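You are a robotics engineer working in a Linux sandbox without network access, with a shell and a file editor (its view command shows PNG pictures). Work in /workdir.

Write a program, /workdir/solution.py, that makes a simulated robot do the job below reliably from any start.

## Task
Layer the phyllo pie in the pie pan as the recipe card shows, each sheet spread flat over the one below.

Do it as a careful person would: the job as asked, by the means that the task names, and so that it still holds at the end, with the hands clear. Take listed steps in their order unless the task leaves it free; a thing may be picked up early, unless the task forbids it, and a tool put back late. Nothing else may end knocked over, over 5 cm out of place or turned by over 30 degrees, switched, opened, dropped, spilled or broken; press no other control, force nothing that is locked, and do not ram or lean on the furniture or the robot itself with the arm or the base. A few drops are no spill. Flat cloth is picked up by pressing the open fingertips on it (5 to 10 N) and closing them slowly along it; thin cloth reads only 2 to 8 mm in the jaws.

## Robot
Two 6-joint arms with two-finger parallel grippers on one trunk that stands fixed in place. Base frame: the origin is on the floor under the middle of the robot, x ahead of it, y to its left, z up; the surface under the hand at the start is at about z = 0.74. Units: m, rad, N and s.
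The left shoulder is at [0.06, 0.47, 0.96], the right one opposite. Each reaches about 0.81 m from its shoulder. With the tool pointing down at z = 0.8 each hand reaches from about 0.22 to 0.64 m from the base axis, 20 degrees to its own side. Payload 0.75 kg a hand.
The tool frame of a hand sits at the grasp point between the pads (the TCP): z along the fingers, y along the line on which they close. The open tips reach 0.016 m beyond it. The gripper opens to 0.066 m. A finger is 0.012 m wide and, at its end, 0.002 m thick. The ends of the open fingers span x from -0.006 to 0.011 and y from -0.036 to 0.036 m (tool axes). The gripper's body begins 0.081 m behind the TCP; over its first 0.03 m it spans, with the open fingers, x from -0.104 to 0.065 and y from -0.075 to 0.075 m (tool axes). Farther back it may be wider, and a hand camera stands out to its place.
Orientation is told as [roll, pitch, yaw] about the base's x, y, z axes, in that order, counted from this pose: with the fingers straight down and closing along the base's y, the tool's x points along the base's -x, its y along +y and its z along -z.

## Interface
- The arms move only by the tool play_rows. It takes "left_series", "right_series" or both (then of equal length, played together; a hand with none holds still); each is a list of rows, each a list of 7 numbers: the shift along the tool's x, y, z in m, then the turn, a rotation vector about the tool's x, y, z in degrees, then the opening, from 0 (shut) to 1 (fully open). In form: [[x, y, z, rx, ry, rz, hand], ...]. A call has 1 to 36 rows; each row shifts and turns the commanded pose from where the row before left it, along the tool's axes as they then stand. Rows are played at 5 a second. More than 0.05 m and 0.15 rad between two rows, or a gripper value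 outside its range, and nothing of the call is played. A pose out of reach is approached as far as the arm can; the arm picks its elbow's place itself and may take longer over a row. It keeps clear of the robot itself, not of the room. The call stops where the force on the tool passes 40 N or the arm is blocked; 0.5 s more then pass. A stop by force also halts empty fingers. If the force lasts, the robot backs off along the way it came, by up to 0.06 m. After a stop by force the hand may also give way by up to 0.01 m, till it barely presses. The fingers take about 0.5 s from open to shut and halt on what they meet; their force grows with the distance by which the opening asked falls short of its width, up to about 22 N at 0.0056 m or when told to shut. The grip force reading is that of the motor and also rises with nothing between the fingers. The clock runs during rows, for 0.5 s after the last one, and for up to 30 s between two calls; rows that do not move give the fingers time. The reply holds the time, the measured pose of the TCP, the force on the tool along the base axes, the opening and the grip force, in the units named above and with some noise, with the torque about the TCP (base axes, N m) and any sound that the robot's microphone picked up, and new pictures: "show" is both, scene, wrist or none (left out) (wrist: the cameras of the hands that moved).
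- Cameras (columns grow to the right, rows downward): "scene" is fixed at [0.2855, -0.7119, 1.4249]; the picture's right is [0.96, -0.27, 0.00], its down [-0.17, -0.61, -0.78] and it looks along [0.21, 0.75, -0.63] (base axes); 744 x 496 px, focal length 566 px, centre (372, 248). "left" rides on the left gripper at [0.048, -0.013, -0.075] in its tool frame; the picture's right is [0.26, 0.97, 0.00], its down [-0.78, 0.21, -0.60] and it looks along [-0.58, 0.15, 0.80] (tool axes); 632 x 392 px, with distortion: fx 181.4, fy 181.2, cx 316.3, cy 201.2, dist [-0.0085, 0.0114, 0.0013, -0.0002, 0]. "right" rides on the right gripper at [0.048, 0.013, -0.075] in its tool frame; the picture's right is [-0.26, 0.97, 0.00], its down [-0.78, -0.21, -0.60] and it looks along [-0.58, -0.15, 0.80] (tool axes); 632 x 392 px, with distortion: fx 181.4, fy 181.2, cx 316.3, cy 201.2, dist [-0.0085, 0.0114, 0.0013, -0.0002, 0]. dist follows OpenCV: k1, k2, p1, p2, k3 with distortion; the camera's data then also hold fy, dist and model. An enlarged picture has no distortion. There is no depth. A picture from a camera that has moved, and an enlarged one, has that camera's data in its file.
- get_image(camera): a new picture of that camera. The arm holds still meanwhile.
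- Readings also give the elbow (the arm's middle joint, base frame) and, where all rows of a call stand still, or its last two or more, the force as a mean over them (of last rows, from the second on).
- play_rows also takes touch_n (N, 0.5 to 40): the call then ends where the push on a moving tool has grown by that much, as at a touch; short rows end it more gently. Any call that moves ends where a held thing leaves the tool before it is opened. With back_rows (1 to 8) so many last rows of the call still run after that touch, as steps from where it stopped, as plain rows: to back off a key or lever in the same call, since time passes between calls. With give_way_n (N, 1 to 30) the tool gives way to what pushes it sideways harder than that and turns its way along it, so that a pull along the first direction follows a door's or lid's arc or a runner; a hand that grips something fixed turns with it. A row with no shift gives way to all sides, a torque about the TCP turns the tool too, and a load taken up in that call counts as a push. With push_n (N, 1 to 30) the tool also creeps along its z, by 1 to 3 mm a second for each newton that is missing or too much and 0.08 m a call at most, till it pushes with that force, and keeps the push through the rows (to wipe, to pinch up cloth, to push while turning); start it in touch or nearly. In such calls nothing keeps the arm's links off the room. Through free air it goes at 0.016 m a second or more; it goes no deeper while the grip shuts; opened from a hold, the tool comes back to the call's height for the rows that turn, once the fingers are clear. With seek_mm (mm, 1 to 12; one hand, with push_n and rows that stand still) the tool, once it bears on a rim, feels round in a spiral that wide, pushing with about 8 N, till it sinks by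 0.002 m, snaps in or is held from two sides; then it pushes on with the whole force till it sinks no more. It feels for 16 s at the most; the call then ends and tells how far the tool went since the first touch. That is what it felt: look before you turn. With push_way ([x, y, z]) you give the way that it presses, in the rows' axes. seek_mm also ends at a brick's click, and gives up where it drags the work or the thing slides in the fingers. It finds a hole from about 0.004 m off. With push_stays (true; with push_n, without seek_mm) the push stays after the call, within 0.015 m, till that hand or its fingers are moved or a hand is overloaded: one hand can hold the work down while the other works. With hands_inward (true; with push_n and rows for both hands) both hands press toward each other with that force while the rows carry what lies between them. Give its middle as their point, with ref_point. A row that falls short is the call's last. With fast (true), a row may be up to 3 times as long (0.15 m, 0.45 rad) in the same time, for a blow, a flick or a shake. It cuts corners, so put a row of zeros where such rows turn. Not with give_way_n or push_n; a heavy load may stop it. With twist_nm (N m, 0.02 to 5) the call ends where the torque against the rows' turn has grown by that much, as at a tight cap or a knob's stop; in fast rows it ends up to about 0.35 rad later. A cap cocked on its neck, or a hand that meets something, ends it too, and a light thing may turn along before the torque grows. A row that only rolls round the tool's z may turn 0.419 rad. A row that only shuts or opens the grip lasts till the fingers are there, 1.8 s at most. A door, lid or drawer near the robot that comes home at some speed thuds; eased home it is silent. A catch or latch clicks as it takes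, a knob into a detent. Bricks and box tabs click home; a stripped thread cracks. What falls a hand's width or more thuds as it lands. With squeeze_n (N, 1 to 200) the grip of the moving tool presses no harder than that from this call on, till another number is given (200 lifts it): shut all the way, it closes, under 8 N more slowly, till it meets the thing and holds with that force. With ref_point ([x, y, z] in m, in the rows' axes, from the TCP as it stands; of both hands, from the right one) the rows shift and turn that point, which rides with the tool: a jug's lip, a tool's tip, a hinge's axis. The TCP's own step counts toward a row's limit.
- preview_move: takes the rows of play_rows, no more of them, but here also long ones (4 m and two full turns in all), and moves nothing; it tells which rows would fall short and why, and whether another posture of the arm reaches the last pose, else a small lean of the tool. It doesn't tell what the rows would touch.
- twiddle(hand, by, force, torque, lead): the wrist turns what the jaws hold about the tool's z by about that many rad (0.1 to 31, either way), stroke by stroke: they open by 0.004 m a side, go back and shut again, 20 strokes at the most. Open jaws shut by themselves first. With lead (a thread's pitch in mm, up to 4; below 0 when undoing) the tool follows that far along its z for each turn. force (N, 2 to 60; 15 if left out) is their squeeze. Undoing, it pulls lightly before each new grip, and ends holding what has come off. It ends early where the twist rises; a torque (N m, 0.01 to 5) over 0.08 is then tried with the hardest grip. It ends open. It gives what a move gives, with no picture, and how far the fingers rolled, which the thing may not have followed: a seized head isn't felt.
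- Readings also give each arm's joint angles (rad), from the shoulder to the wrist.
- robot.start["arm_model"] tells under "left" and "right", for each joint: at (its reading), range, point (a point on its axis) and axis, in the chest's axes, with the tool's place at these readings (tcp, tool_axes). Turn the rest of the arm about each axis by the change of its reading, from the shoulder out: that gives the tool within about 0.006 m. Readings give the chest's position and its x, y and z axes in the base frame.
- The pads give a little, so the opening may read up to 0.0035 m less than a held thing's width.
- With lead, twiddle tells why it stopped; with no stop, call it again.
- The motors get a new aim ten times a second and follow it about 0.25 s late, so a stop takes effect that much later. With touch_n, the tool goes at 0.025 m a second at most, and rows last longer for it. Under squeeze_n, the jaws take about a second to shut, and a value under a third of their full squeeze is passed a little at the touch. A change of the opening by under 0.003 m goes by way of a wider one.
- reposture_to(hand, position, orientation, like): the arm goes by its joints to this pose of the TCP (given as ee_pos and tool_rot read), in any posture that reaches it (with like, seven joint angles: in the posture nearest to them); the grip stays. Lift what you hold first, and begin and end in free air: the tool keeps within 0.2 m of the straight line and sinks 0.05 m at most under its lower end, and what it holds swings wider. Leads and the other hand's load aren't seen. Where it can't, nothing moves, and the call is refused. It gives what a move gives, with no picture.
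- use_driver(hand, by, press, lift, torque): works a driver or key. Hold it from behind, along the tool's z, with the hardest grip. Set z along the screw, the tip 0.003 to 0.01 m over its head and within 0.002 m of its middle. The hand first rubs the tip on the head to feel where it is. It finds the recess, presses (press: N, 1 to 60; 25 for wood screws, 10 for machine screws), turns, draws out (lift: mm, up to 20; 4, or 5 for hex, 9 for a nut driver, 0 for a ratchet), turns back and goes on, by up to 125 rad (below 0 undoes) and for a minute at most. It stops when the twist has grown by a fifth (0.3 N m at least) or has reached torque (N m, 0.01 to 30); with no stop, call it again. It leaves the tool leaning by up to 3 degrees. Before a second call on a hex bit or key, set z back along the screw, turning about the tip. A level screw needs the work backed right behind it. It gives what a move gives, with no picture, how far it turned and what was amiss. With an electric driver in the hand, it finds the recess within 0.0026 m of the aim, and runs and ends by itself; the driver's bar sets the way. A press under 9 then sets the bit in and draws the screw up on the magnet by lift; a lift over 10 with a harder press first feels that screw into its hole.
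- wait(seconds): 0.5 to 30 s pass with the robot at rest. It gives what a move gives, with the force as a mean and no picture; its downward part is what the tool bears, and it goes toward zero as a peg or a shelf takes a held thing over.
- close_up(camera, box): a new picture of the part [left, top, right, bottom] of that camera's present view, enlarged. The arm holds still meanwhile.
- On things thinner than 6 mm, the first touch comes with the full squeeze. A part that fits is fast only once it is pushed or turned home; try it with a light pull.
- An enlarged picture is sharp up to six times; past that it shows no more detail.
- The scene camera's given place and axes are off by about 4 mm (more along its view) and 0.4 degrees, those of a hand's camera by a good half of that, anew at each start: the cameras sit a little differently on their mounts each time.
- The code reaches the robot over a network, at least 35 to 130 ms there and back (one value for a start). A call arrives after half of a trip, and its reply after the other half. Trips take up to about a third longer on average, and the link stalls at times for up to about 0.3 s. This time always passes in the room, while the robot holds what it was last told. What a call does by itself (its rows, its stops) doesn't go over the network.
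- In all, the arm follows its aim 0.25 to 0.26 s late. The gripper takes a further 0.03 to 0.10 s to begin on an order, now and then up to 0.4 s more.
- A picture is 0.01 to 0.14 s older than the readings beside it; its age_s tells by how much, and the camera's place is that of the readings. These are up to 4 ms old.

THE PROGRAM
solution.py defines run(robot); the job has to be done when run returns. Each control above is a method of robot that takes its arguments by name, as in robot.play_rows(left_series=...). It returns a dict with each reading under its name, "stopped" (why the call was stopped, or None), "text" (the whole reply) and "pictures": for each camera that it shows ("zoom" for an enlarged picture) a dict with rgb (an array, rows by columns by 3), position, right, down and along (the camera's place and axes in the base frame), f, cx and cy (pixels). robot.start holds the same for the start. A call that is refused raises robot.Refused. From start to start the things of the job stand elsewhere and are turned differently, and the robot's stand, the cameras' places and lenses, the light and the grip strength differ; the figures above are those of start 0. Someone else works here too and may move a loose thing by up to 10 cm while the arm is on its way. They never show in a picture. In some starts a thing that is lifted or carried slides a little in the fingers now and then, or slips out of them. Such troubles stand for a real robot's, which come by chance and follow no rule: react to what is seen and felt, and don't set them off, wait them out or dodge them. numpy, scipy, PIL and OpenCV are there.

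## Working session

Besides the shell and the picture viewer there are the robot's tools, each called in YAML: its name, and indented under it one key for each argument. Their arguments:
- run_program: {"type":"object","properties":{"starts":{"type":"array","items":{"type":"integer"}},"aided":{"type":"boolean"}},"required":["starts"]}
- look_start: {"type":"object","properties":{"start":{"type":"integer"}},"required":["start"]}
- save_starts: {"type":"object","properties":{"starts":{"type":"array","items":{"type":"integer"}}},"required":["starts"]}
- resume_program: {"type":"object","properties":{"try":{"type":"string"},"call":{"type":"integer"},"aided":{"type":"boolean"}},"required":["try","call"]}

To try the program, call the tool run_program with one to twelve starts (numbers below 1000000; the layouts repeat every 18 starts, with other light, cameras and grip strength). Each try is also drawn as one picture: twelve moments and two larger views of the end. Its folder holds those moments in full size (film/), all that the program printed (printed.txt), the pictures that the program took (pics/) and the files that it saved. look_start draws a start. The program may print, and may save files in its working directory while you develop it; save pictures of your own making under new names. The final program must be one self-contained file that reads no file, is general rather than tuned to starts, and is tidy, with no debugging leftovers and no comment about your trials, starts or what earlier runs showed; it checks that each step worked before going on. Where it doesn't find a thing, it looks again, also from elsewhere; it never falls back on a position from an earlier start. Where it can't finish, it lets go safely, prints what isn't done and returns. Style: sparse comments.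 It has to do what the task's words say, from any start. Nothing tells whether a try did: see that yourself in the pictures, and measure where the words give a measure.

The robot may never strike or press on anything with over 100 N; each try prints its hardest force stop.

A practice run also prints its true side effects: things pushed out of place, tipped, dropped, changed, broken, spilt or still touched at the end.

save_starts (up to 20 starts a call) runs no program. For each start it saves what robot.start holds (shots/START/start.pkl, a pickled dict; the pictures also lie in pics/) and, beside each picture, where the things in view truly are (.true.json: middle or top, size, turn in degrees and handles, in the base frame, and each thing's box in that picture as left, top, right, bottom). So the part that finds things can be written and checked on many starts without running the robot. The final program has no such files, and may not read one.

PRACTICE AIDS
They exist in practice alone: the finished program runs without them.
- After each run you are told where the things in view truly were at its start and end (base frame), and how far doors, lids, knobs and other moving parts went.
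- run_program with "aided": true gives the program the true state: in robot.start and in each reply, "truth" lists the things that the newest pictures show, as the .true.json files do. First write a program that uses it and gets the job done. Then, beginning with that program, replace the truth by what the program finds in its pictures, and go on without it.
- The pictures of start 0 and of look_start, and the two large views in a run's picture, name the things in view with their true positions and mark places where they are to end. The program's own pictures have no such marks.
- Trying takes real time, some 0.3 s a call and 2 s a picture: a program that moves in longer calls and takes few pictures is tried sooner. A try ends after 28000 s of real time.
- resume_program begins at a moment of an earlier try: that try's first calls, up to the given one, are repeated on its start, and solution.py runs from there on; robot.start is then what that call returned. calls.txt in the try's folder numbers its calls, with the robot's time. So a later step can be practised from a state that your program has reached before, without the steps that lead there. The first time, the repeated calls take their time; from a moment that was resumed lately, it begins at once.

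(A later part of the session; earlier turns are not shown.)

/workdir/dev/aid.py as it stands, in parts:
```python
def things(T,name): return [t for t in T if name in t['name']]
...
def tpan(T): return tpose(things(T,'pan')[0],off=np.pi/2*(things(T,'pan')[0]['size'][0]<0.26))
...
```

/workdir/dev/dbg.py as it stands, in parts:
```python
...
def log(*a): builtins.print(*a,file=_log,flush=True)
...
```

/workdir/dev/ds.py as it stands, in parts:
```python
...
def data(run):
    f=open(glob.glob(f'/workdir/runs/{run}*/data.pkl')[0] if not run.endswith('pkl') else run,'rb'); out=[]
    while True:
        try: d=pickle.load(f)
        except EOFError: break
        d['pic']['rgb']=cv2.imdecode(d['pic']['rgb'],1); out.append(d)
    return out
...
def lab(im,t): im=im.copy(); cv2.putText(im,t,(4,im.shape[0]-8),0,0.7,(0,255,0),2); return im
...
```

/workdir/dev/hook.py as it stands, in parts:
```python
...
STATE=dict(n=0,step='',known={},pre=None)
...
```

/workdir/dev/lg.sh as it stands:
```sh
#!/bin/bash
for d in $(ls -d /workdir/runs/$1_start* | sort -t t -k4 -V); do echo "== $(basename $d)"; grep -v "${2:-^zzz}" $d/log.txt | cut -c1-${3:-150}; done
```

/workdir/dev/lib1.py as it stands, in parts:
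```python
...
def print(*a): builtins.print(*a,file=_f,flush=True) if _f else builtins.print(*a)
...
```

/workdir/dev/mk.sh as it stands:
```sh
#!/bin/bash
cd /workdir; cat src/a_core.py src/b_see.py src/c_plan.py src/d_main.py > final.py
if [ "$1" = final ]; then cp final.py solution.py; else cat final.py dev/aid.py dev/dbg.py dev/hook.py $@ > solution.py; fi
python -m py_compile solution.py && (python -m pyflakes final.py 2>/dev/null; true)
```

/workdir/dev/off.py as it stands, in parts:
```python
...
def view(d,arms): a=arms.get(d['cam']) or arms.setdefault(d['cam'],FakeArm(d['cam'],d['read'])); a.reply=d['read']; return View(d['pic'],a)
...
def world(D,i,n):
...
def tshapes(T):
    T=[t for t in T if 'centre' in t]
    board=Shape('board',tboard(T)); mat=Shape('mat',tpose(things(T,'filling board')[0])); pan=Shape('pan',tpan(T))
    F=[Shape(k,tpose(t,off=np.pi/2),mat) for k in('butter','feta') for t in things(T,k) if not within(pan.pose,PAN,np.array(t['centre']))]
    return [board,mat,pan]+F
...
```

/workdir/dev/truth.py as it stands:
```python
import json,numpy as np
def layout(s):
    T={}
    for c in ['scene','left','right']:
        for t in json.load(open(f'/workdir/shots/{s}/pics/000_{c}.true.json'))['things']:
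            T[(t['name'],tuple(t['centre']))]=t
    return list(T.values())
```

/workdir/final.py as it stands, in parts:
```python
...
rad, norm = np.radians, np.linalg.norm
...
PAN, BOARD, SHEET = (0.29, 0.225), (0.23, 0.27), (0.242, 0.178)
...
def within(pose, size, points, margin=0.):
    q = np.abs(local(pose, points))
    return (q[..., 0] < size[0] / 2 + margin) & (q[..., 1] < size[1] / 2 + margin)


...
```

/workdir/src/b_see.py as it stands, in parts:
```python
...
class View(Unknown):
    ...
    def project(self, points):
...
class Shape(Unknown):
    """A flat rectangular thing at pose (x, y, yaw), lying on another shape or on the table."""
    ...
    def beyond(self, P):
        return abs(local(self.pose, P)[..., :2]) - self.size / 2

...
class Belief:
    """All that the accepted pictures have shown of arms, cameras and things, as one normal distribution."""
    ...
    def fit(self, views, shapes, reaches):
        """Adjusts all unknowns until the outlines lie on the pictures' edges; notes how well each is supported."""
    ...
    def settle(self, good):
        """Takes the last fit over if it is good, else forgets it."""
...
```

run_program:
  starts: [108,109,110,112,116,117,118,125]
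  aided: true

```text
start 108: the program ran to its end; ended at 182 s after 122 calls; force stops 0; side effects: none; picture: runs/043_start108/film.png
truly, at the start (base frame, m): half phyllo sheet middle [0.427, -0.329, 0.77], its own corners [[0.341, -0.206, 0.763], [0.284, -0.375, 0.763], [0.513, -0.452, 0.77], [0.57, -0.283, 0.77]], 100% lying open; half phyllo sheet middle [0.438, -0.296, 0.77], its own corners [[0.352, -0.173, 0.762], [0.295, -0.342, 0.763], [0.524, -0.419, 0.771], [0.581, -0.25, 0.77]], 100% lying open; half phyllo sheet middle [0.449, -0.263, 0.77], its own corners [[0.363, -0.14, 0.762], [0.306, -0.309, 0.764], [0.536, -0.386, 0.771], [0.592, -0.217, 0.77]], 100% lying open; butter pat middle [0.549, 0.219, 0.753], turned -139.0 degrees; butter pat middle [0.591, 0.322, 0.749], turned 65.0 degrees; feta slice middle [0.332, 0.189, 0.745], turned 46.0 degrees; feta slice middle [0.307, 0.293, 0.745], turned -49.0 degrees; pie pan middle [0.462, -0.002, 0.752], turned -89.0 degrees; filling board middle [0.48, 0.271, 0.744], turned -65.0 degrees; dough board middle [0.457, -0.302, 0.755], turned -109.0 degrees
truly, at the end (base frame, m): half phyllo sheet middle [0.427, -0.329, 0.77], its own corners [[0.341, -0.206, 0.762], [0.284, -0.375, 0.763], [0.513, -0.452, 0.77], [0.57, -0.283, 0.77]], 100% lying open; half phyllo sheet middle [0.438, -0.295, 0.77], its own corners [[0.352, -0.173, 0.762], [0.295, -0.342, 0.764], [0.525, -0.418, 0.771], [0.581, -0.249, 0.77]], 100% lying open; half phyllo sheet middle [0.463, -0.014, 0.744], its own corners [[0.343, 0.076, 0.753], [0.34, -0.101, 0.744], [0.583, -0.104, 0.744], [0.585, 0.074, 0.744]], 100% lying open; butter pat middle [0.478, 0.11, 0.769], turned -164.0 degrees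; butter pat middle [0.589, 0.327, 0.745], turned 54.0 degrees; feta slice middle [0.332, 0.189, 0.745], turned 46.0 degrees; feta slice middle [0.307, 0.293, 0.745], turned -49.0 degrees; pie pan middle [0.461, -0.001, 0.752], turned -89.0 degrees
Stopped: cannot bring the butter into the pan. Not done: butter, sheet, feta, sheet.

start 109: the program ran to its end; ended at 291 s after 205 calls; force stops 0; side effects: none; picture: runs/043_start109/film.png
truly, at the start (base frame, m): half phyllo sheet middle [0.375, -0.255, 0.77], its own corners [[0.277, -0.142, 0.763], [0.238, -0.315, 0.763], [0.474, -0.368, 0.77], [0.513, -0.195, 0.77]], 100% lying open; half phyllo sheet middle [0.382, -0.221, 0.77], its own corners [[0.285, -0.108, 0.762], [0.245, -0.281, 0.763], [0.482, -0.334, 0.771], [0.52, -0.16, 0.77]], 100% lying open; half phyllo sheet middle [0.39, -0.187, 0.77], its own corners [[0.292, -0.074, 0.762], [0.253, -0.247, 0.764], [0.489, -0.3, 0.771], [0.528, -0.126, 0.77]], 100% lying open; butter pat middle [0.505, 0.252, 0.745], turned -68.0 degrees; butter pat middle [0.461, 0.521, 0.75], turned -143.0 degrees; feta slice middle [0.348, 0.401, 0.753], turned 136.0 degrees; feta slice middle [0.341, 0.512, 0.753], turned 45.0 degrees; pie pan middle [0.414, 0.084, 0.752], turned -95.0 degrees; filling board middle [0.377, 0.413, 0.744], turned -94.0 degrees; dough board middle [0.402, -0.225, 0.755], turned -103.0 degrees
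truly, at the end (base frame, m): half phyllo sheet middle [0.375, -0.254, 0.77], its own corners [[0.278, -0.141, 0.763], [0.238, -0.314, 0.763], [0.474, -0.368, 0.77], [0.513, -0.195, 0.77]], 100% lying open; half phyllo sheet middle [0.411, 0.085, 0.748], its own corners [[0.301, 0.186, 0.744], [0.283, 0.009, 0.747], [0.522, -0.015, 0.745], [0.539, 0.162, 0.744]], 100% lying open; half phyllo sheet middle [0.426, 0.077, 0.744], its own corners [[0.314, 0.177, 0.744], [0.297, 0.0, 0.744], [0.538, -0.024, 0.744], [0.556, 0.154, 0.744]], 100% lying open; feta slice middle [0.35, 0.169, 0.75], turned 87.0 degrees; feta slice middle [0.348, 0.188, 0.768], turned 1.0 degrees; pie pan middle [0.414, 0.084, 0.752], turned -95.0 degrees
Stopped: cannot see all the feta. Not done: feta, sheet.

start 110: the program ran to its end; ended at 159 s after 127 calls; force stops 0; side effects: none; picture: runs/043_start110/film.png
truly, at the start (base frame, m): half phyllo sheet middle [0.453, -0.386, 0.77], its own corners [[0.372, -0.26, 0.763], [0.309, -0.427, 0.763], [0.536, -0.512, 0.77], [0.598, -0.345, 0.77]], 100% lying open; half phyllo sheet middle [0.465, -0.353, 0.77], its own corners [[0.384, -0.228, 0.762], [0.321, -0.394, 0.763], [0.548, -0.479, 0.771], [0.61, -0.312, 0.77]], 100% lying open; half phyllo sheet middle [0.478, -0.32, 0.77], its own corners [[0.396, -0.195, 0.762], [0.333, -0.361, 0.764], [0.56, -0.446, 0.771], [0.622, -0.279, 0.77]], 100% lying open; butter pat middle [0.304, 0.285, 0.745], turned 121.0 degrees; butter pat middle [0.556, 0.136, 0.753], turned 13.0 degrees; feta slice middle [0.357, 0.146, 0.751], turned -82.0 degrees; feta slice middle [0.428, 0.342, 0.75], turned -125.0 degrees; pie pan middle [0.455, -0.034, 0.752], turned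 -90.0 degrees; filling board middle [0.489, 0.208, 0.744], turned -97.0 degrees; dough board middle [0.484, -0.36, 0.755], turned -111.0 degrees
truly, at the end (base frame, m): half phyllo sheet middle [0.453, -0.386, 0.77], its own corners [[0.372, -0.26, 0.763], [0.309, -0.427, 0.764], [0.536, -0.512, 0.77], [0.598, -0.345, 0.77]], 100% lying open; half phyllo sheet middle [0.429, -0.031, 0.751], its own corners [[0.332, 0.066, 0.768], [0.311, -0.099, 0.767], [0.537, -0.134, 0.748], [0.557, 0.042, 0.754]], 97% lying open; half phyllo sheet middle [0.457, -0.045, 0.745], its own corners [[0.345, 0.052, 0.755], [0.328, -0.123, 0.744], [0.57, -0.142, 0.755], [0.586, 0.033, 0.744]], 100% lying open; butter pat middle [0.429, 0.039, 0.749], turned -80.0 degrees; feta slice middle [0.357, 0.146, 0.751], turned -82.0 degrees; feta slice middle [0.428, 0.342, 0.75], turned -125.0 degrees; pie pan middle [0.455, -0.034, 0.752], turned -90.0 degrees
Stopped: cannot see the sheet lie spread in the pan. Not done: sheet, feta, sheet.

start 112: the program ran to its end; ended at 214 s after 153 calls; force stops 0; side effects: none; picture: runs/043_start112/film.png
truly, at the start (base frame, m): half phyllo sheet middle [0.448, -0.257, 0.77], its own corners [[0.317, -0.184, 0.763], [0.339, -0.36, 0.763], [0.579, -0.33, 0.77], [0.557, -0.153, 0.77]], 100% lying open; half phyllo sheet middle [0.443, -0.222, 0.77], its own corners [[0.313, -0.149, 0.762], [0.335, -0.325, 0.763], [0.575, -0.295, 0.771], [0.553, -0.119, 0.77]], 100% lying open; half phyllo sheet middle [0.439, -0.187, 0.77], its own corners [[0.309, -0.114, 0.762], [0.331, -0.291, 0.764], [0.571, -0.26, 0.771], [0.548, -0.084, 0.77]], 100% lying open; butter pat middle [0.503, 0.251, 0.753], turned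 78.0 degrees; butter pat middle [0.529, 0.296, 0.753], turned 130.0 degrees; feta slice middle [0.575, 0.424, 0.753], turned 29.0 degrees; feta slice middle [0.314, 0.313, 0.745], turned 118.0 degrees; pie pan middle [0.451, 0.083, 0.752], turned -92.0 degrees; dough board middle [0.463, -0.22, 0.755], turned -83.0 degrees; filling board middle [0.486, 0.369, 0.744], turned -123.0 degrees
truly, at the end (base frame, m): half phyllo sheet middle [0.447, -0.254, 0.77], its own corners [[0.318, -0.177, 0.765], [0.337, -0.354, 0.76], [0.577, -0.331, 0.77], [0.56, -0.153, 0.77]], 100% lying open; half phyllo sheet middle [0.454, 0.085, 0.749], its own corners [[0.337, 0.176, 0.757], [0.332, 0.0, 0.744], [0.572, -0.008, 0.744], [0.578, 0.169, 0.757]], 100% lying open; half phyllo sheet middle [0.451, 0.092, 0.745], its own corners [[0.324, 0.172, 0.749], [0.335, -0.005, 0.744], [0.578, 0.011, 0.744], [0.565, 0.186, 0.756]], 100% lying open; butter pat middle [0.503, 0.17, 0.749], turned 87.0 degrees; feta slice middle [0.575, 0.422, 0.753], turned 29.0 degrees; feta slice middle [0.314, 0.313, 0.745], turned 118.0 degrees; pie pan middle [0.451, 0.083, 0.752], turned -92.0 degrees
Stopped: cannot see the sheet lie spread in the pan. Not done: sheet, feta, sheet.

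start 116: the program ran to its end; ended at 167 s after 133 calls; force stops 0; side effects: none; picture: runs/043_start116/film.png
truly, at the start (base frame, m): half phyllo sheet middle [0.522, -0.358, 0.77], its own corners [[0.407, -0.262, 0.763], [0.397, -0.44, 0.763], [0.639, -0.454, 0.77], [0.649, -0.276, 0.77]], 100% lying open; half phyllo sheet middle [0.524, -0.323, 0.77], its own corners [[0.41, -0.228, 0.762], [0.399, -0.405, 0.763], [0.641, -0.419, 0.771], [0.651, -0.241, 0.77]], 100% lying open; half phyllo sheet middle [0.526, -0.288, 0.77], its own corners [[0.411, -0.193, 0.762], [0.401, -0.37, 0.764], [0.643, -0.384, 0.771], [0.653, -0.206, 0.77]], 100% lying open; butter pat middle [0.358, 0.191, 0.75], turned -44.0 degrees; butter pat middle [0.405, 0.131, 0.753], turned -3.0 degrees; feta slice middle [0.404, 0.354, 0.75], turned 81.0 degrees; feta slice middle [0.526, 0.308, 0.753], turned -128.0 degrees; pie pan middle [0.506, -0.039, 0.752], turned -92.0 degrees; filling board middle [0.469, 0.234, 0.744], turned -81.0 degrees; dough board middle [0.544, -0.324, 0.755], turned -93.0 degrees
truly, at the end (base frame, m): half phyllo sheet middle [0.523, -0.355, 0.769], its own corners [[0.411, -0.256, 0.762], [0.397, -0.433, 0.757], [0.636, -0.454, 0.77], [0.651, -0.277, 0.77]], 100% lying open; half phyllo sheet middle [0.515, -0.05, 0.747], its own corners [[0.403, 0.047, 0.757], [0.387, -0.129, 0.745], [0.629, -0.148, 0.749], [0.643, 0.029, 0.744]], 100% lying open; half phyllo sheet middle [0.496, -0.051, 0.744], its own corners [[0.382, 0.046, 0.744], [0.369, -0.131, 0.744], [0.611, -0.148, 0.749], [0.624, 0.029, 0.744]], 100% lying open; butter pat middle [0.462, 0.034, 0.749], turned -21.0 degrees; butter pat middle [0.397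, 0.045, 0.75], turned -112.0 degrees; feta slice middle [0.405, 0.355, 0.75], turned 82.0 degrees; feta slice middle [0.528, 0.31, 0.753], turned -127.0 degrees; pie pan middle [0.503, -0.037, 0.752], turned -92.0 degrees
Stopped: cannot see the sheet lie spread in the pan. Not done: sheet, feta, sheet.

start 117: the program ran to its end; ended at 181 s after 122 calls; force stops 0; side effects: none; picture: runs/043_start117/film.png
truly, at the start (base frame, m): half phyllo sheet middle [0.419, -0.274, 0.77], its own corners [[0.321, -0.162, 0.763], [0.283, -0.336, 0.763], [0.519, -0.387, 0.77], [0.557, -0.213, 0.77]], 100% lying open; half phyllo sheet middle [0.427, -0.24, 0.77], its own corners [[0.328, -0.128, 0.762], [0.29, -0.302, 0.763], [0.527, -0.353, 0.771], [0.564, -0.179, 0.77]], 100% lying open; half phyllo sheet middle [0.434, -0.206, 0.77], its own corners [[0.336, -0.094, 0.762], [0.298, -0.267, 0.764], [0.534, -0.319, 0.771], [0.572, -0.145, 0.77]], 100% lying open; butter pat middle [0.422, 0.287, 0.753], turned 123.0 degrees; butter pat middle [0.341, 0.454, 0.749], turned 131.0 degrees; feta slice middle [0.561, 0.405, 0.75], turned 12.0 degrees; feta slice middle [0.541, 0.29, 0.753], turned 178.0 degrees; pie pan middle [0.492, 0.047, 0.752], turned -89.0 degrees; filling board middle [0.45, 0.359, 0.744], turned -75.0 degrees; dough board middle [0.446, -0.244, 0.755], turned -102.0 degrees
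truly, at the end (base frame, m): half phyllo sheet middle [0.419, -0.274, 0.77], its own corners [[0.321, -0.162, 0.763], [0.283, -0.336, 0.763], [0.519, -0.387, 0.77], [0.557, -0.213, 0.77]], 100% lying open; half phyllo sheet middle [0.427, -0.24, 0.77], its own corners [[0.329, -0.127, 0.761], [0.29, -0.301, 0.763], [0.526, -0.352, 0.771], [0.564, -0.179, 0.77]], 100% lying open; half phyllo sheet middle [0.488, 0.036, 0.744], its own corners [[0.37, 0.13, 0.745], [0.363, -0.048, 0.744], [0.606, -0.057, 0.744], [0.613, 0.121, 0.744]], 100% lying open; butter pat middle [0.445, 0.172, 0.757], turned 98.0 degrees; butter pat middle [0.469, 0.119, 0.749], turned -88.0 degrees; feta slice middle [0.561, 0.405, 0.75], turned 12.0 degrees; feta slice middle [0.542, 0.29, 0.753], turned 178.0 degrees; pie pan middle [0.492, 0.047, 0.752], turned -89.0 degrees
Stopped: cannot bring the butter into the pan. Not done: butter, sheet, feta, sheet.

start 118: the program ran to its end; ended at 346 s after 238 calls; force stops 0; side effects: none; picture: runs/043_start118/film.png
truly, at the start (base frame, m): half phyllo sheet middle [0.473, -0.261, 0.77], its own corners [[0.387, -0.138, 0.763], [0.33, -0.307, 0.763], [0.559, -0.385, 0.77], [0.616, -0.217, 0.77]], 100% lying open; half phyllo sheet middle [0.484, -0.228, 0.77], its own corners [[0.399, -0.105, 0.762], [0.341, -0.274, 0.763], [0.57, -0.352, 0.771], [0.628, -0.183, 0.77]], 100% lying open; half phyllo sheet middle [0.495, -0.195, 0.77], its own corners [[0.41, -0.072, 0.762], [0.352, -0.24, 0.764], [0.581, -0.319, 0.771], [0.639, -0.15, 0.77]], 100% lying open; butter pat middle [0.449, 0.283, 0.753], turned -161.0 degrees; butter pat middle [0.602, 0.287, 0.745], turned -123.0 degrees; feta slice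 middle [0.56, 0.393, 0.751], turned 132.0 degrees; feta slice middle [0.371, 0.487, 0.75], turned -51.0 degrees; pie pan middle [0.533, 0.085, 0.752], turned -97.0 degrees; filling board middle [0.441, 0.361, 0.744], turned -90.0 degrees; dough board middle [0.503, -0.235, 0.755], turned -109.0 degrees
truly, at the end (base frame, m): half phyllo sheet middle [0.473, -0.261, 0.77], its own corners [[0.389, -0.137, 0.763], [0.33, -0.305, 0.763], [0.558, -0.385, 0.77], [0.617, -0.217, 0.77]], 100% lying open; half phyllo sheet middle [0.52, 0.076, 0.75], its own corners [[0.425, 0.186, 0.749], [0.385, 0.013, 0.747], [0.621, -0.033, 0.747], [0.653, 0.142, 0.748]], 100% lying open; half phyllo sheet middle [0.528, 0.071, 0.744], its own corners [[0.42, 0.176, 0.747], [0.396, 0.0, 0.744], [0.636, -0.033, 0.744], [0.661, 0.143, 0.744]], 100% lying open; feta slice middle [0.499, 0.184, 0.762], turned 87.0 degrees; feta slice middle [0.441, 0.231, 0.745], turned -95.0 degrees; pie pan middle [0.533, 0.084, 0.752], turned -97.0 degrees
Stopped: cannot bring the feta into the pan. Not done: feta, sheet.

start 125: the program ran to its end; ended at 215 s after 164 calls; force stops 0; side effects: none; picture: runs/043_start125/film.png
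truly, at the start (base frame, m): half phyllo sheet middle [0.418, -0.413, 0.77], its own corners [[0.307, -0.313, 0.763], [0.289, -0.49, 0.763], [0.53, -0.514, 0.77], [0.548, -0.337, 0.77]], 100% lying open; half phyllo sheet middle [0.422, -0.379, 0.77], its own corners [[0.311, -0.278, 0.762], [0.293, -0.455, 0.763], [0.533, -0.48, 0.771], [0.551, -0.302, 0.77]], 100% lying open; half phyllo sheet middle [0.425, -0.344, 0.77], its own corners [[0.315, -0.243, 0.762], [0.296, -0.42, 0.764], [0.537, -0.445, 0.771], [0.555, -0.268, 0.77]], 100% lying open; butter pat middle [0.504, 0.109, 0.749], turned 24.0 degrees; butter pat middle [0.353, 0.167, 0.745], turned -41.0 degrees; feta slice middle [0.483, 0.372, 0.75], turned 106.0 degrees; feta slice middle [0.616, 0.34, 0.75], turned -137.0 degrees; pie pan middle [0.412, -0.073, 0.752], turned -96.0 degrees; dough board middle [0.442, -0.381, 0.755], turned -96.0 degrees; filling board middle [0.519, 0.228, 0.744], turned -103.0 degrees; recipe card middle [0.774, -0.138, 0.873], turned -77.0 degrees
truly, at the end (base frame, m): half phyllo sheet middle [0.418, -0.411, 0.77], its own corners [[0.31, -0.307, 0.765], [0.288, -0.483, 0.76], [0.527, -0.515, 0.77], [0.55, -0.338, 0.77]], 100% lying open; half phyllo sheet middle [0.408, -0.083, 0.748], its own corners [[0.301, 0.02, 0.762], [0.276, -0.153, 0.744], [0.513, -0.189, 0.744], [0.542, -0.014, 0.75]], 100% lying open; half phyllo sheet middle [0.42, -0.08, 0.745], its own corners [[0.303, 0.012, 0.756], [0.296, -0.164, 0.744], [0.539, -0.173, 0.744], [0.545, 0.005, 0.744]], 100% lying open; butter pat middle [0.399, 0.017, 0.749], turned -6.0 degrees; feta slice middle [0.483, 0.372, 0.75], turned 107.0 degrees; feta slice middle [0.616, 0.34, 0.75], turned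 -137.0 degrees; pie pan middle [0.412, -0.073, 0.752], turned -96.0 degrees
Stopped: cannot see the sheet lie spread in the pan. Not done: sheet, feta, sheet.
```

```bash
cd /workdir; dev/lg.sh 043 '^room\|The pie\|OUTLOOK\|^end\|^sheet' 120 | awk '!s[$0]++ || /==|DROP|MISSED/' | cut -c1-120
```

```text
== 043_start108
DROP butter 12
DROP butter 1
  at rim butter b -3 z 769 tilt 180 found 5,3,14 juts True
   look b BAD sup 0.29 err 11,9,2 pan 5,5,0 rest [ 0.3  0.1 -0.2] [ 1 -1  0]
butter t180 MISSED w 65.7
  at rim butter b -3 z 769 tilt 180 NOT FOUND
   look b BAD sup 0.40 err 11,10,2 pan 4,5,-0 rest [ 0.3  0.1 -0.2] [ 1 -1  0]
butter t180 MISSED w 65.8
  at rim butter b -3 z 769 tilt 180 found 5,5,-6 juts True
   look b BAD sup 0.33 err 12,8,2 pan 5,5,0 rest [ 0.3  0.1 -0.2] [ 1 -1  0]
butter t180 MISSED w 65.9
  at rim butter b -3 z 769 tilt 180 found 6,6,-6 juts True
   look b BAD sup 0.24 err -3,-2,2 pan 5,5,0 rest [ 0.3  0.1 -0.2] [ 1 -1  0]
butter t180 MISSED w 65.6
  at rim butter b -3 z 769 tilt 180 found -4,-2,24 juts True
   look b BAD sup 0.38 err 11,10,2 pan 5,5,0 rest [ 0.3  0.1 -0.2] [ 1 -1  0]
butter t180 MISSED w 65.9
Stopped: cannot bring the butter into the pan. Not done: butter, sheet, feta, sheet.
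== 043_start109
DROP butter -3
DROP butter 5
  FALSE butter [ 8. 53.]
butter tNone c-3 pitch 90 w 32.6 => PUT [ -2 -50   5] t180 y0
DROP feta -25
  at rim feta b -26 z 760 tilt 20 found 4,4,-4 juts True
DROP feta -11
  at rim feta b -29 z 750 tilt 1 NOT FOUND
  at rim feta b -10 z 768 tilt 9 found 0,0,0 juts False
Stopped: cannot see all the feta. Not done: feta, sheet.
== 043_start110
DROP butter -3
DROP butter -5
  at rim butter b -39 z 749 tilt 180 found 2,-5,2 juts False
  at rim butter b -37 z 749 tilt 180 NOT FOUND
Stopped: cannot see the sheet lie spread in the pan. Not done: sheet, feta, sheet.
== 043_start112
DROP butter -1
  at rim butter b -23 z 749 tilt 0 found -3,11,3 juts True
   look b BAD sup 0.04 err 1,-30,6 pan 0,3,-0 rest [ 0.  -0.1  0. ] [0 1 0]
butter t0 MISSED w 66.2
  at rim butter b -23 z 749 tilt 0 found 0,-9,43 juts False
DROP butter 8
  at rim butter b 33 z 750 tilt 167 NOT FOUND
  at rim butter b -24 z 749 tilt 0 found 3,-7,43 juts False
  at rim butter b -24 z 749 tilt 0 found 2,-8,43 juts False
butter t167 c-3 pitch 85 w 32.4 => PUT [ -3 -50   5] t180 y-1
  at rim butter b -23 z 749 tilt 0 found 1,20,-37 juts True
  at rim butter b -23 z 749 tilt 0 NOT FOUND
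  at rim butter b -23 z 749 tilt 0 found 4,21,-37 juts True
== 043_start116
DROP butter -4
DROP butter -7
  at rim butter b -37 z 768 tilt 96 found 5,8,-43 juts False
  at rim butter b -37 z 768 tilt 96 found 8,7,37 juts False
  at rim butter b -28 z 750 tilt 179 found -7,0,12 juts False
  at rim butter b -28 z 750 tilt 179 found -6,0,22 juts False
  at rim butter b -28 z 750 tilt 179 found -6,-1,22 juts False
  at rim butter b -29 z 750 tilt 179 found 0,17,-18 juts True
== 043_start117
DROP butter 0
DROP butter 5
  at rim butter b 12 z 757 tilt 90 NOT FOUND
   look b BAD sup 0.24 err 0,-1,-26 pan 3,4,0 rest [ 0.  -0.1 -0. ] [1 0 0]
butter t90 MISSED w 65.6
   look b BAD sup 0.13 err -1,0,-32 pan 2,3,-0 rest [ 0.  -0.1 -0. ] [1 0 0]
butter t90 MISSED w 66.1
  at rim butter b 13 z 757 tilt 90 NOT FOUND
   look b BAD sup 0.24 err 5,0,4 pan 2,3,-0 rest [ 0.  -0.1 -0. ] [1 0 0]
butter t90 MISSED w 65.7
  at rim butter b -39 z 749 tilt 180 found -2,-6,8 juts False
butter t90 MISSED w 65.9
  at rim butter b -39 z 749 tilt 180 found -4,-5,8 juts False
   look b BAD sup 0.27 err 5,0,-2 pan 2,2,-0 rest [ 0.  -0.1 -0. ] [1 0 0]
butter t90 MISSED w 65.5
== 043_start118
   look b BAD sup 0.00 err 20,-80,-2 pan 3,0,0 rest [ 0.1 -0.1  0. ] [0 0 1]
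butter t0 MISSED w 65.9
DROP butter -6
DROP butter 4
  at rim butter b 17 z 745 tilt 0 NOT FOUND
butter t0 c103 pitch 45 w 32.5 => PUT [  1 -51   5] t0 y89
DROP feta 2
  at rim feta b 19 z 758 tilt 36 NOT FOUND
DROP feta -5
  at rim feta b -17 z 762 tilt 30 NOT FOUND
  at rim feta b 23 z 745 tilt 0 NOT FOUND
   look f BAD sup 0.30 err -21,5,0 pan 1,3,1 rest [ 0.4 -0.   0.3] [ 0 -1  0]
feta t30 MISSED w 66.0
  at rim feta b 22 z 745 tilt 0 NOT FOUND
   look f BAD sup 0.13 err -30,19,24 pan 1,3,0 rest [ 0.4 -0.   0.4] [ 0 -2  0]
feta t30 MISSED w 65.7
   look f BAD sup 0.13 err -34,-2,18 pan 1,3,0 rest [ 0.5 -0.1  0.4] [ 0 -2  0]
feta t30 MISSED w 65.8
   look f BAD sup 0.30 err 18,20,0 pan 1,3,0 rest [ 0.4 -0.1  0.4] [ 0 -2  0]
feta t30 MISSED w 65.9
   look f OK sup 0.49 err 3,-1,4 pan 2,3,0 rest [ 0.4 -0.1  0.4] [ 0 -2  0]
   look f BAD sup 0.26 err -28,5,0 pan 2,3,0 rest [ 0.4 -0.1  0.4] [ 0 -2  0]
feta t30 MISSED w 66.4
Stopped: cannot bring the feta into the pan. Not done: feta, sheet.
== 043_start125
DROP butter -10
  at rim butter b -25 z 749 tilt 1 NOT FOUND
   look b BAD sup 0.40 err -2,4,0 pan -1,4,0 rest [ 0.2 -0.5  0.1] [1 0 2]
butter t11 MISSED w 65.8
   look b BAD sup 0.38 err -1,6,-6 pan 0,5,0 rest [ 0.3 -0.4  0.2] [2 0 2]
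butter t11 MISSED w 66.1
  at rim butter b -26 z 749 tilt 1 NOT FOUND
DROP butter 10
  at rim butter b 36 z 745 tilt 180 NOT FOUND
butter t180 c-1 pitch 60 w 32.6 => PUT [  2 -52   5] t180 y-74
  at rim butter b -25 z 749 tilt 1 found -3,12,-4 juts True
  at rim butter b -26 z 749 tilt 1 found -5,13,-4 juts True
  at rim butter b -26 z 749 tilt 1 found -2,12,6 juts True
```

```bash
cd /workdir; for r in 022_start36 022_start46 025_start41 025_start43 030_start46 030_start49 030_start50 037_start48 038_start53; do echo "== $r"; grep -B7 "left the" runs/$r/rows.txt | grep -v "ask 1.00" | cut -c1-95 | tail -5; done; grep -rh "broke\|break" runs/*/printed.txt | head -3
```

```text
== 022_start36
== 022_start46
== 025_start41
   look f OK sup 0.89 err 7,-9,-3 pan 4,-6,-2 tw [ 2.5  0.8 -5.3] sh [2 0 2]
118 30close l 8 t183.0 p [359 345 760] F [-1  0  7] w 41.0 gf 1.8 ask 0.00 
119 30close l 6 t185.0 p [356 348 846] F [ 0  0 -4] w 41.0 gf 2.7 ask 0.00 
120 30close l 20 t189.7 p [421 -52 798] F [-2  4  0] w 41.0 gf 2.1 ask 0.00 
121 30close l 6 t190.9 p [420 -52 788] F [ 1 -2  0] w 33.1 gf 0.1 ask 0.00 stopped in row 4 (le
== 025_start43
   look f OK sup 0.87 err 2,3,1 pan -2,-1,-0 tw [-1.4 -0.  -0.2] sh [0 1 2]
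   look f OK sup 0.87 err 1,4,1 pan -2,0,-0 tw [-2.   0.5 -0.3] sh [0 0 2]
118 30close l 8 t186.9 p [516 538 756] F [-2 -4 10] w 43.9 gf 1.8 ask 0.00 
119 30close l 6 t188.7 p [522 547 816] F [1 0 1] w 30.0 gf 0.1 ask 0.00 stopped in row 6 (left 
== 030_start46
   look f OK sup 0.81 err -2,5,2 pan 1,5,1 tw [-1.6 -0.8  0.9] sh [-2  3  3]
   look f OK sup 0.89 err -1,6,1 pan 1,5,1 tw [-2.5 -1.1  1.7] sh [-2  2  3]
126 31close l 8 t197.1 p [373 490 762] F [ 2 -1 10] w 43.5 gf 2.4 ask 0.00 
127 31close l 6 t198.9 p [374 493 824] F [0 0 2] w 29.0 gf 0.0 ask 0.00 stopped in row 6 (left 
== 030_start49
   look b OK sup 0.87 err 0,2,2 pan -1,-1,0 tw [0.1 1.5 0.7] sh [-1  0  0]
   look b OK sup 0.76 err 0,2,2 pan -1,0,0 tw [0.1 1.8 0.8] sh [-1  0  0]
43 11close l 4 t62.9 p [378 543 762] F [1 1 2] w 54.2 gf 0.1 ask 0.82 
44 11close l 8 t66.5 p [378 540 761] F [-1 -2  7] w 34.8 gf 1.2 ask 0.00 
45 11close l 6 t67.9 p [381 543 801] F [1 0 2] w 22.9 gf 0.1 ask 0.00 stopped in row 5 (left ha
== 030_start50
   look f OK sup 0.91 err 7,9,1 pan 3,7,1 tw [-0.7  4.8  1.2] sh [-1  2 -7]
   look f OK sup 0.81 err 9,8,1 pan 3,7,1 tw [-0.4  5.4  0.9] sh [-2  0 -8]
127 31close l 8 t196.6 p [681 386 773] F [-3  0  3] w 41.9 gf 2.3 ask 0.00 
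128 31close l 6 t198.7 p [682 386 864] F [2 1 0] w 28.4 gf 0.1 ask 0.00 stopped in row 6 (left 
== 037_start48
   look f OK sup 0.85 err -1,2,0 pan -2,1,0 rest [ 0.5  0.3 -0.1] [ 0 -1  0]
   look f OK sup 0.89 err -1,2,0 pan -2,1,0 rest [ 0.5  0.3 -0.1] [-1 -1  1]
112 25close l 8 t169.4 p [426 351 763] F [0 1 6] w 44.3 gf 1.8 ask 0.00 
113 25close l 6 t171.0 p [427 346 808] F [ 1 -1  2] w 41.5 gf 0.0 ask 0.00 stopped in row 5 (le
== 038_start53
   look f OK sup 0.87 err 2,5,1 pan -3,0,0 rest [-0.5 -0.1  0.5] [2 0 2]
   look f OK sup 0.87 err 2,6,1 pan -3,0,0 rest [-0.3 -0.1  0.5] [2 0 2]
125 29close l 8 t188.1 p [626 350 770] F [-3 -1  2] w 41.5 gf 1.9 ask 0.00 
126 29close l 7 t191.3 p [623 349 860] F [1 0 0] w 26.4 gf 0.1 ask 0.00 stopped in row 7 (left grep: runs/022_start36/rows.txt: No such file or directory
grep: runs/022_start46/rows.txt: No such file or directory
```

```bash
cd /workdir; grep -n "w 4[01]\.[0-9] gf" runs/042_start57/rows.txt | head -4; cat > dev/res4.py <<'E'

def _run(robot):
    for n in (4,5,6,7,8,9,10,12):
        r=robot.play_rows(left_series=[[0.]*7]*8,squeeze_n=n,show='wrist')
        log(n,r['left_width'],r['left_grasp_force'],[l for l in r['text'].split('\n') if 'sound' in l or 'hear' in l],[{k:v for k,v in t.items() if k not in('centre','size','yaw','foot_top_z')} for t in things(r['truth'],'feta')])
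    STATE['T']=robot.get_image(camera='scene')['truth']
E
dev/mk.sh dev/res4.py
```

```text
67:108 25close l 8 t159.7 p [354 309 759] F [-1  1  3] w 40.3 gf 3.2 ask 0.00 
68:109 25close l 6 t161.5 p [355 312 847] F [ 0  1 -4] w 40.3 gf 2.6 ask 0.00 
69:110 25close l 18 t165.7 p [452 -26 797] F [ 1 -2  1] w 40.3 gf 2.4 ask 0.00 
70:111 25close l 5 t167.3 p [452 -27 772] F [ 1 -1  1] w 40.5 gf 2.3 ask 0.00 
```

resume_program:
  try: "042_start57"
  call: 109
  aided: true

```text
start 57: the program ran to its end; ended at 180 s after 9 calls; force stops 0; side effects: pie feta broken; pie feta is still touched; picture: runs/044_start57/film.png
truly, at the start (base frame, m): half phyllo sheet middle [0.517, -0.382, 0.77], its own corners [[0.376, -0.333, 0.763], [0.429, -0.503, 0.763], [0.66, -0.431, 0.77], [0.607, -0.261, 0.77]], 100% lying open; half phyllo sheet middle [0.507, -0.349, 0.77], its own corners [[0.366, -0.299, 0.762], [0.418, -0.469, 0.763], [0.649, -0.398, 0.771], [0.597, -0.228, 0.77]], 100% lying open; half phyllo sheet middle [0.497, -0.315, 0.77], its own corners [[0.356, -0.266, 0.762], [0.408, -0.436, 0.764], [0.639, -0.364, 0.771], [0.586, -0.194, 0.77]], 100% lying open; butter pat middle [0.624, 0.325, 0.753], turned 116.0 degrees; butter pat middle [0.519, 0.259, 0.753], turned 132.0 degrees; feta slice middle [0.625, 0.245, 0.753], turned 126.0 degrees; feta slice middle [0.362, 0.304, 0.745], turned -155.0 degrees; pie pan middle [0.516, -0.031, 0.752], turned -88.0 degrees
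truly, at the end (base frame, m): half phyllo sheet middle [0.518, -0.381, 0.77], its own corners [[0.376, -0.33, 0.764], [0.427, -0.501, 0.763], [0.659, -0.432, 0.77], [0.609, -0.261, 0.77]], 100% lying open; half phyllo sheet middle [0.519, -0.03, 0.748], its own corners [[0.393, 0.05, 0.746], [0.406, -0.128, 0.745], [0.646, -0.109, 0.744], [0.632, 0.068, 0.744]], 100% lying open; half phyllo sheet middle [0.522, -0.04, 0.744], its own corners [[0.401, 0.048, 0.744], [0.4, -0.129, 0.744], [0.643, -0.13, 0.744], [0.643, 0.048, 0.744]], 100% lying open; feta slice middle [0.62, 0.245, 0.753], turned 128.0 degrees; feta slice middle [0.364, 0.304, 0.837], turned -154.0 degrees; pie pan middle [0.516, -0.031, 0.752], turned -88.0 degrees; filling board middle [0.548, 0.237, 0.744], turned -83.0 degrees
```

```bash
cd /workdir; cat runs/044_start57/log.txt | cut -c1-250; ls runs/044_start57; cat runs/044_start57/rows.txt | cut -c1-250
```

```text
4 0.0405 2.4 [] [{'name': 'feta slice', 'tilt': 0}, {'name': 'feta slice', 'tilt': 0}]
5 0.0383 4.8 [] [{'name': 'feta slice', 'tilt': 0}, {'name': 'feta slice', 'tilt': 0}]
6 0.0383 4.9 [] [{'name': 'feta slice', 'tilt': 0}, {'name': 'feta slice', 'tilt': 0}]
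7 0.0383 4.7 [] [{'name': 'feta slice', 'tilt': 0}, {'name': 'feta slice', 'tilt': 0}]
8 0.0377 5.4 [] [{'name': 'feta slice', 'tilt': 0}, {'name': 'feta slice', 'tilt': 0}]
9 0.0344 6.9 [] [{'name': 'feta slice', 'tilt': 0}, {'name': 'feta slice', 'tilt': 0}]
10 0.033 7.3 [] [{'name': 'feta slice', 'tilt': 0}, {'name': 'feta slice', 'tilt': 0}]
12 0.0294 9.0 [] [{'name': 'feta slice', 'tilt': 0}, {'name': 'feta slice', 'tilt': 1}]
end t 180 1.00 5,-10 -2 | 1.00 3,1 2 | 1.00 -10,-350 15
calls.txt
data.pkl
drag.pkl
film
film.png
log.txt
pics
printed.txt
rows.txt
solution.py
1 start l 8 t163.7 p [355 312 849] F [ 0  0 -4] w 40.5 gf 2.4 ask 0.00 
2 start l 8 t165.9 p [355 312 849] F [-1 -1 -3] w 38.3 gf 4.8 ask 0.00 
3 start l 8 t168.1 p [356 312 850] F [ 0  1 -2] w 38.3 gf 4.9 ask 0.00 
4 start l 8 t170.3 p [356 312 850] F [ 0  0 -3] w 38.3 gf 4.7 ask 0.00 
5 start l 8 t172.5 p [356 312 850] F [ 0  0 -3] w 37.7 gf 5.4 ask 0.00 
6 start l 8 t175.2 p [358 312 851] F [ 3  0 -2] w 34.4 gf 6.9 ask 0.00 
7 start l 8 t177.4 p [357 312 851] F [ 2 -1 -3] w 33.0 gf 7.3 ask 0.00 
8 start l 8 t179.6 p [357 312 851] F [ 0  0 -2] w 29.4 gf 9.0 ask 0.00 
```

```bash
cd /workdir; export OMP_NUM_THREADS=1 OPENBLAS_NUM_THREADS=1; cat dev/ds.py; cat > dev/g2.py <<'E'
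exec(open('/workdir/dev/off.py').read())
ims=[]
for run in ['043_start%d'%n for n in (108,109,110,112,116,117,118,125)]:
    D=data(run); n=int(run.split('start')[1]); seen=[]; arms={}
    for i,d in enumerate(D):
        if d['cam']!='left' or 'survey' not in d['tag']: continue
        pan=Shape('pan',tpan(world(D,i,n)))
        for k in('butter','feta'):
            for t in things(d['truth'],k):
                if 'centre' not in t: continue
                c=np.array(t['centre']); b=pan.beyond(c).max()
                if -0.04<b<0.025 and not any(norm(c-x)<0.005 for x in seen):
                    seen.append(c); v=view(d,arms); u=v.project(c[None])[0].astype(int)
                    im=np.pad(d['pic']['rgb'],((50,50),(50,50),(0,0)))[u[1]+20:u[1]+80,u[0]+15:u[0]+85]
                    ims.append(lab(cv2.resize(im,None,fx=3,fy=3,interpolation=cv2.INTER_CUBIC),'%d %s b%d t%d'%(n,k[0],b*1e3,t['tilt'])))
mont(ims,6,210)
E
python dev/g2.py
```

```text
import pickle,cv2,numpy as np,glob
def data(run):
    f=open(glob.glob(f'/workdir/runs/{run}*/data.pkl')[0] if not run.endswith('pkl') else run,'rb'); out=[]
    while True:
        try: d=pickle.load(f)
        except EOFError: break
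        d['pic']['rgb']=cv2.imdecode(d['pic']['rgb'],1); out.append(d)
    return out
def sheet(ims,cols,W=460,out='/tmp/m.png'):
    ims=[cv2.resize(i,(W,int(W*i.shape[0]/i.shape[1])),interpolation=cv2.INTER_AREA) for i in ims]; H=max(i.shape[0] for i in ims)
    ims=[np.pad(i,((0,H-i.shape[0]),(0,0),(0,0))) for i in ims]+[np.zeros((H,W,3),np.uint8)]*(-len(ims)%cols)
    cv2.imwrite(out,np.vstack([np.hstack(ims[i:i+cols]) for i in range(0,len(ims),cols)])[...,::-1])
def lab(im,t): im=im.copy(); cv2.putText(im,t,(4,im.shape[0]-8),0,0.7,(0,255,0),2); return im
if __name__=='__main__':
    import sys,re
    ims=[lab(d['pic']['rgb'],'%s %s %s'%(r[-2:],d['tag'],d['cam'][0])) for r in sys.argv[3:] for d in data(r) if re.search(sys.argv[2],d['tag']+' '+d['cam'])]
    print(len(ims)); sheet(ims,int(sys.argv[1]),1840//int(sys.argv[1]))
```

View /tmp/m.png

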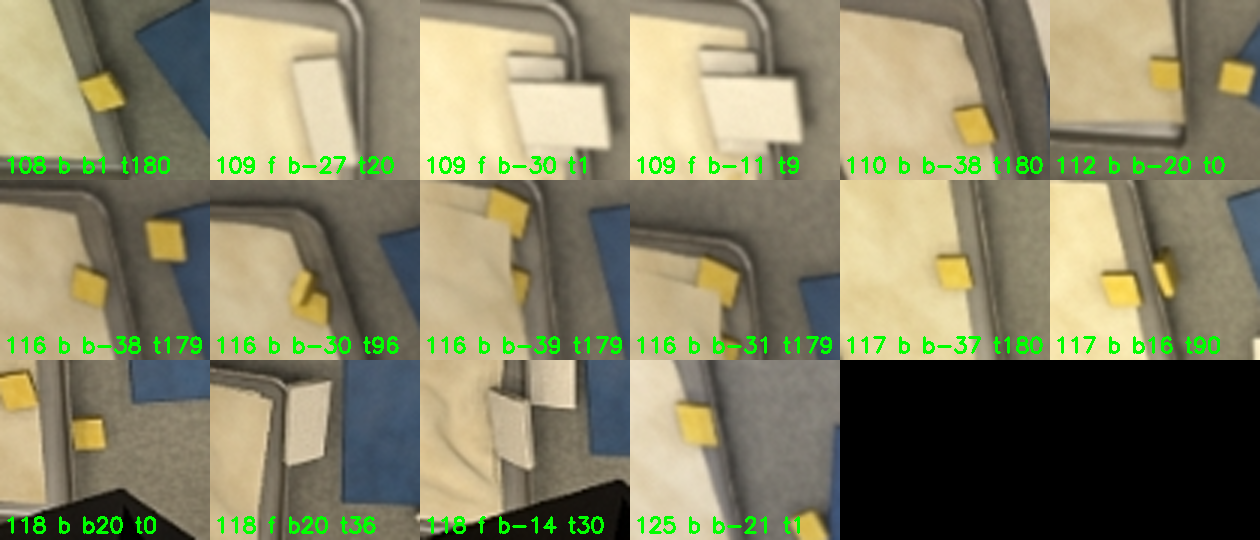

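```bash
cd /workdir; export OMP_NUM_THREADS=1 OPENBLAS_NUM_THREADS=1; cat > dev/g3.py <<'E'
# builds a set of calibrated survey pairs with the fillings truly at the pan
exec(open('/workdir/dev/off.py').read())
import pickle,glob
out=[]
for f in sorted(glob.glob('/workdir/runs/%s_start*'%sys.argv[1])):
    run=f.split('/')[-1]; D=data(run); n=int(run.split('start')[1]); arms={}; B=Belief(); room=None; last=None
    for i,(a,b) in enumerate(zip(D,D[1:])):
        if not('survey' in a['tag'] and a['cam']=='left' and b['cam']=='right' and b['tag']==a['tag']): continue
        V=[view(a,arms),view(b,arms)]; T=world(D,i,n)
        if room is None: room=tshapes(T)[:3]
        s=B.fit(V,room,(25,14,8,4) if not B.parts else (10,5,3)); B.settle(True)
        tp=tpan(T); F={}
        for t in a['truth']+b['truth']:
            if t['name'].split()[0] in('butter','feta') and 'centre' in t and within(tp,PAN,np.array(t['centre']),0.045): F[tuple(t['centre'])]=t
        S={tuple(t['centre']) for t in a['truth']+b['truth'] if 'sheet' in t['name'] and within(tp,PAN,np.array(t['centre']))}
        key=(len(S),tuple(np.round(sorted(F),2).ravel()),tuple(np.round(V[0].pivot,1)))
        if S and key!=last:
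            out.append(dict(run=run,tag=a['tag'],D=[{**d,'pic':{**d['pic'],'rgb':cv2.imencode('.png',d['pic']['rgb'])[1]}} for d in(a,b)],cal=[(v.value,v.arm.offsets.value,v.arm.white) for v in V],room=[s.pose for s in room],tp=tp,F=list(F.values()),sheets=len(S)))
        last=key
pickle.dump(out,open('/tmp/sv_%s.pkl'%sys.argv[1],'wb')); print(len(out))
E
(python dev/g3.py 043 &  python dev/g3.py 042; wait; python dev/g3.py 038 &  python dev/g3.py 039; wait) 2>&1 | tail
```

```text
75
92
96
92
```

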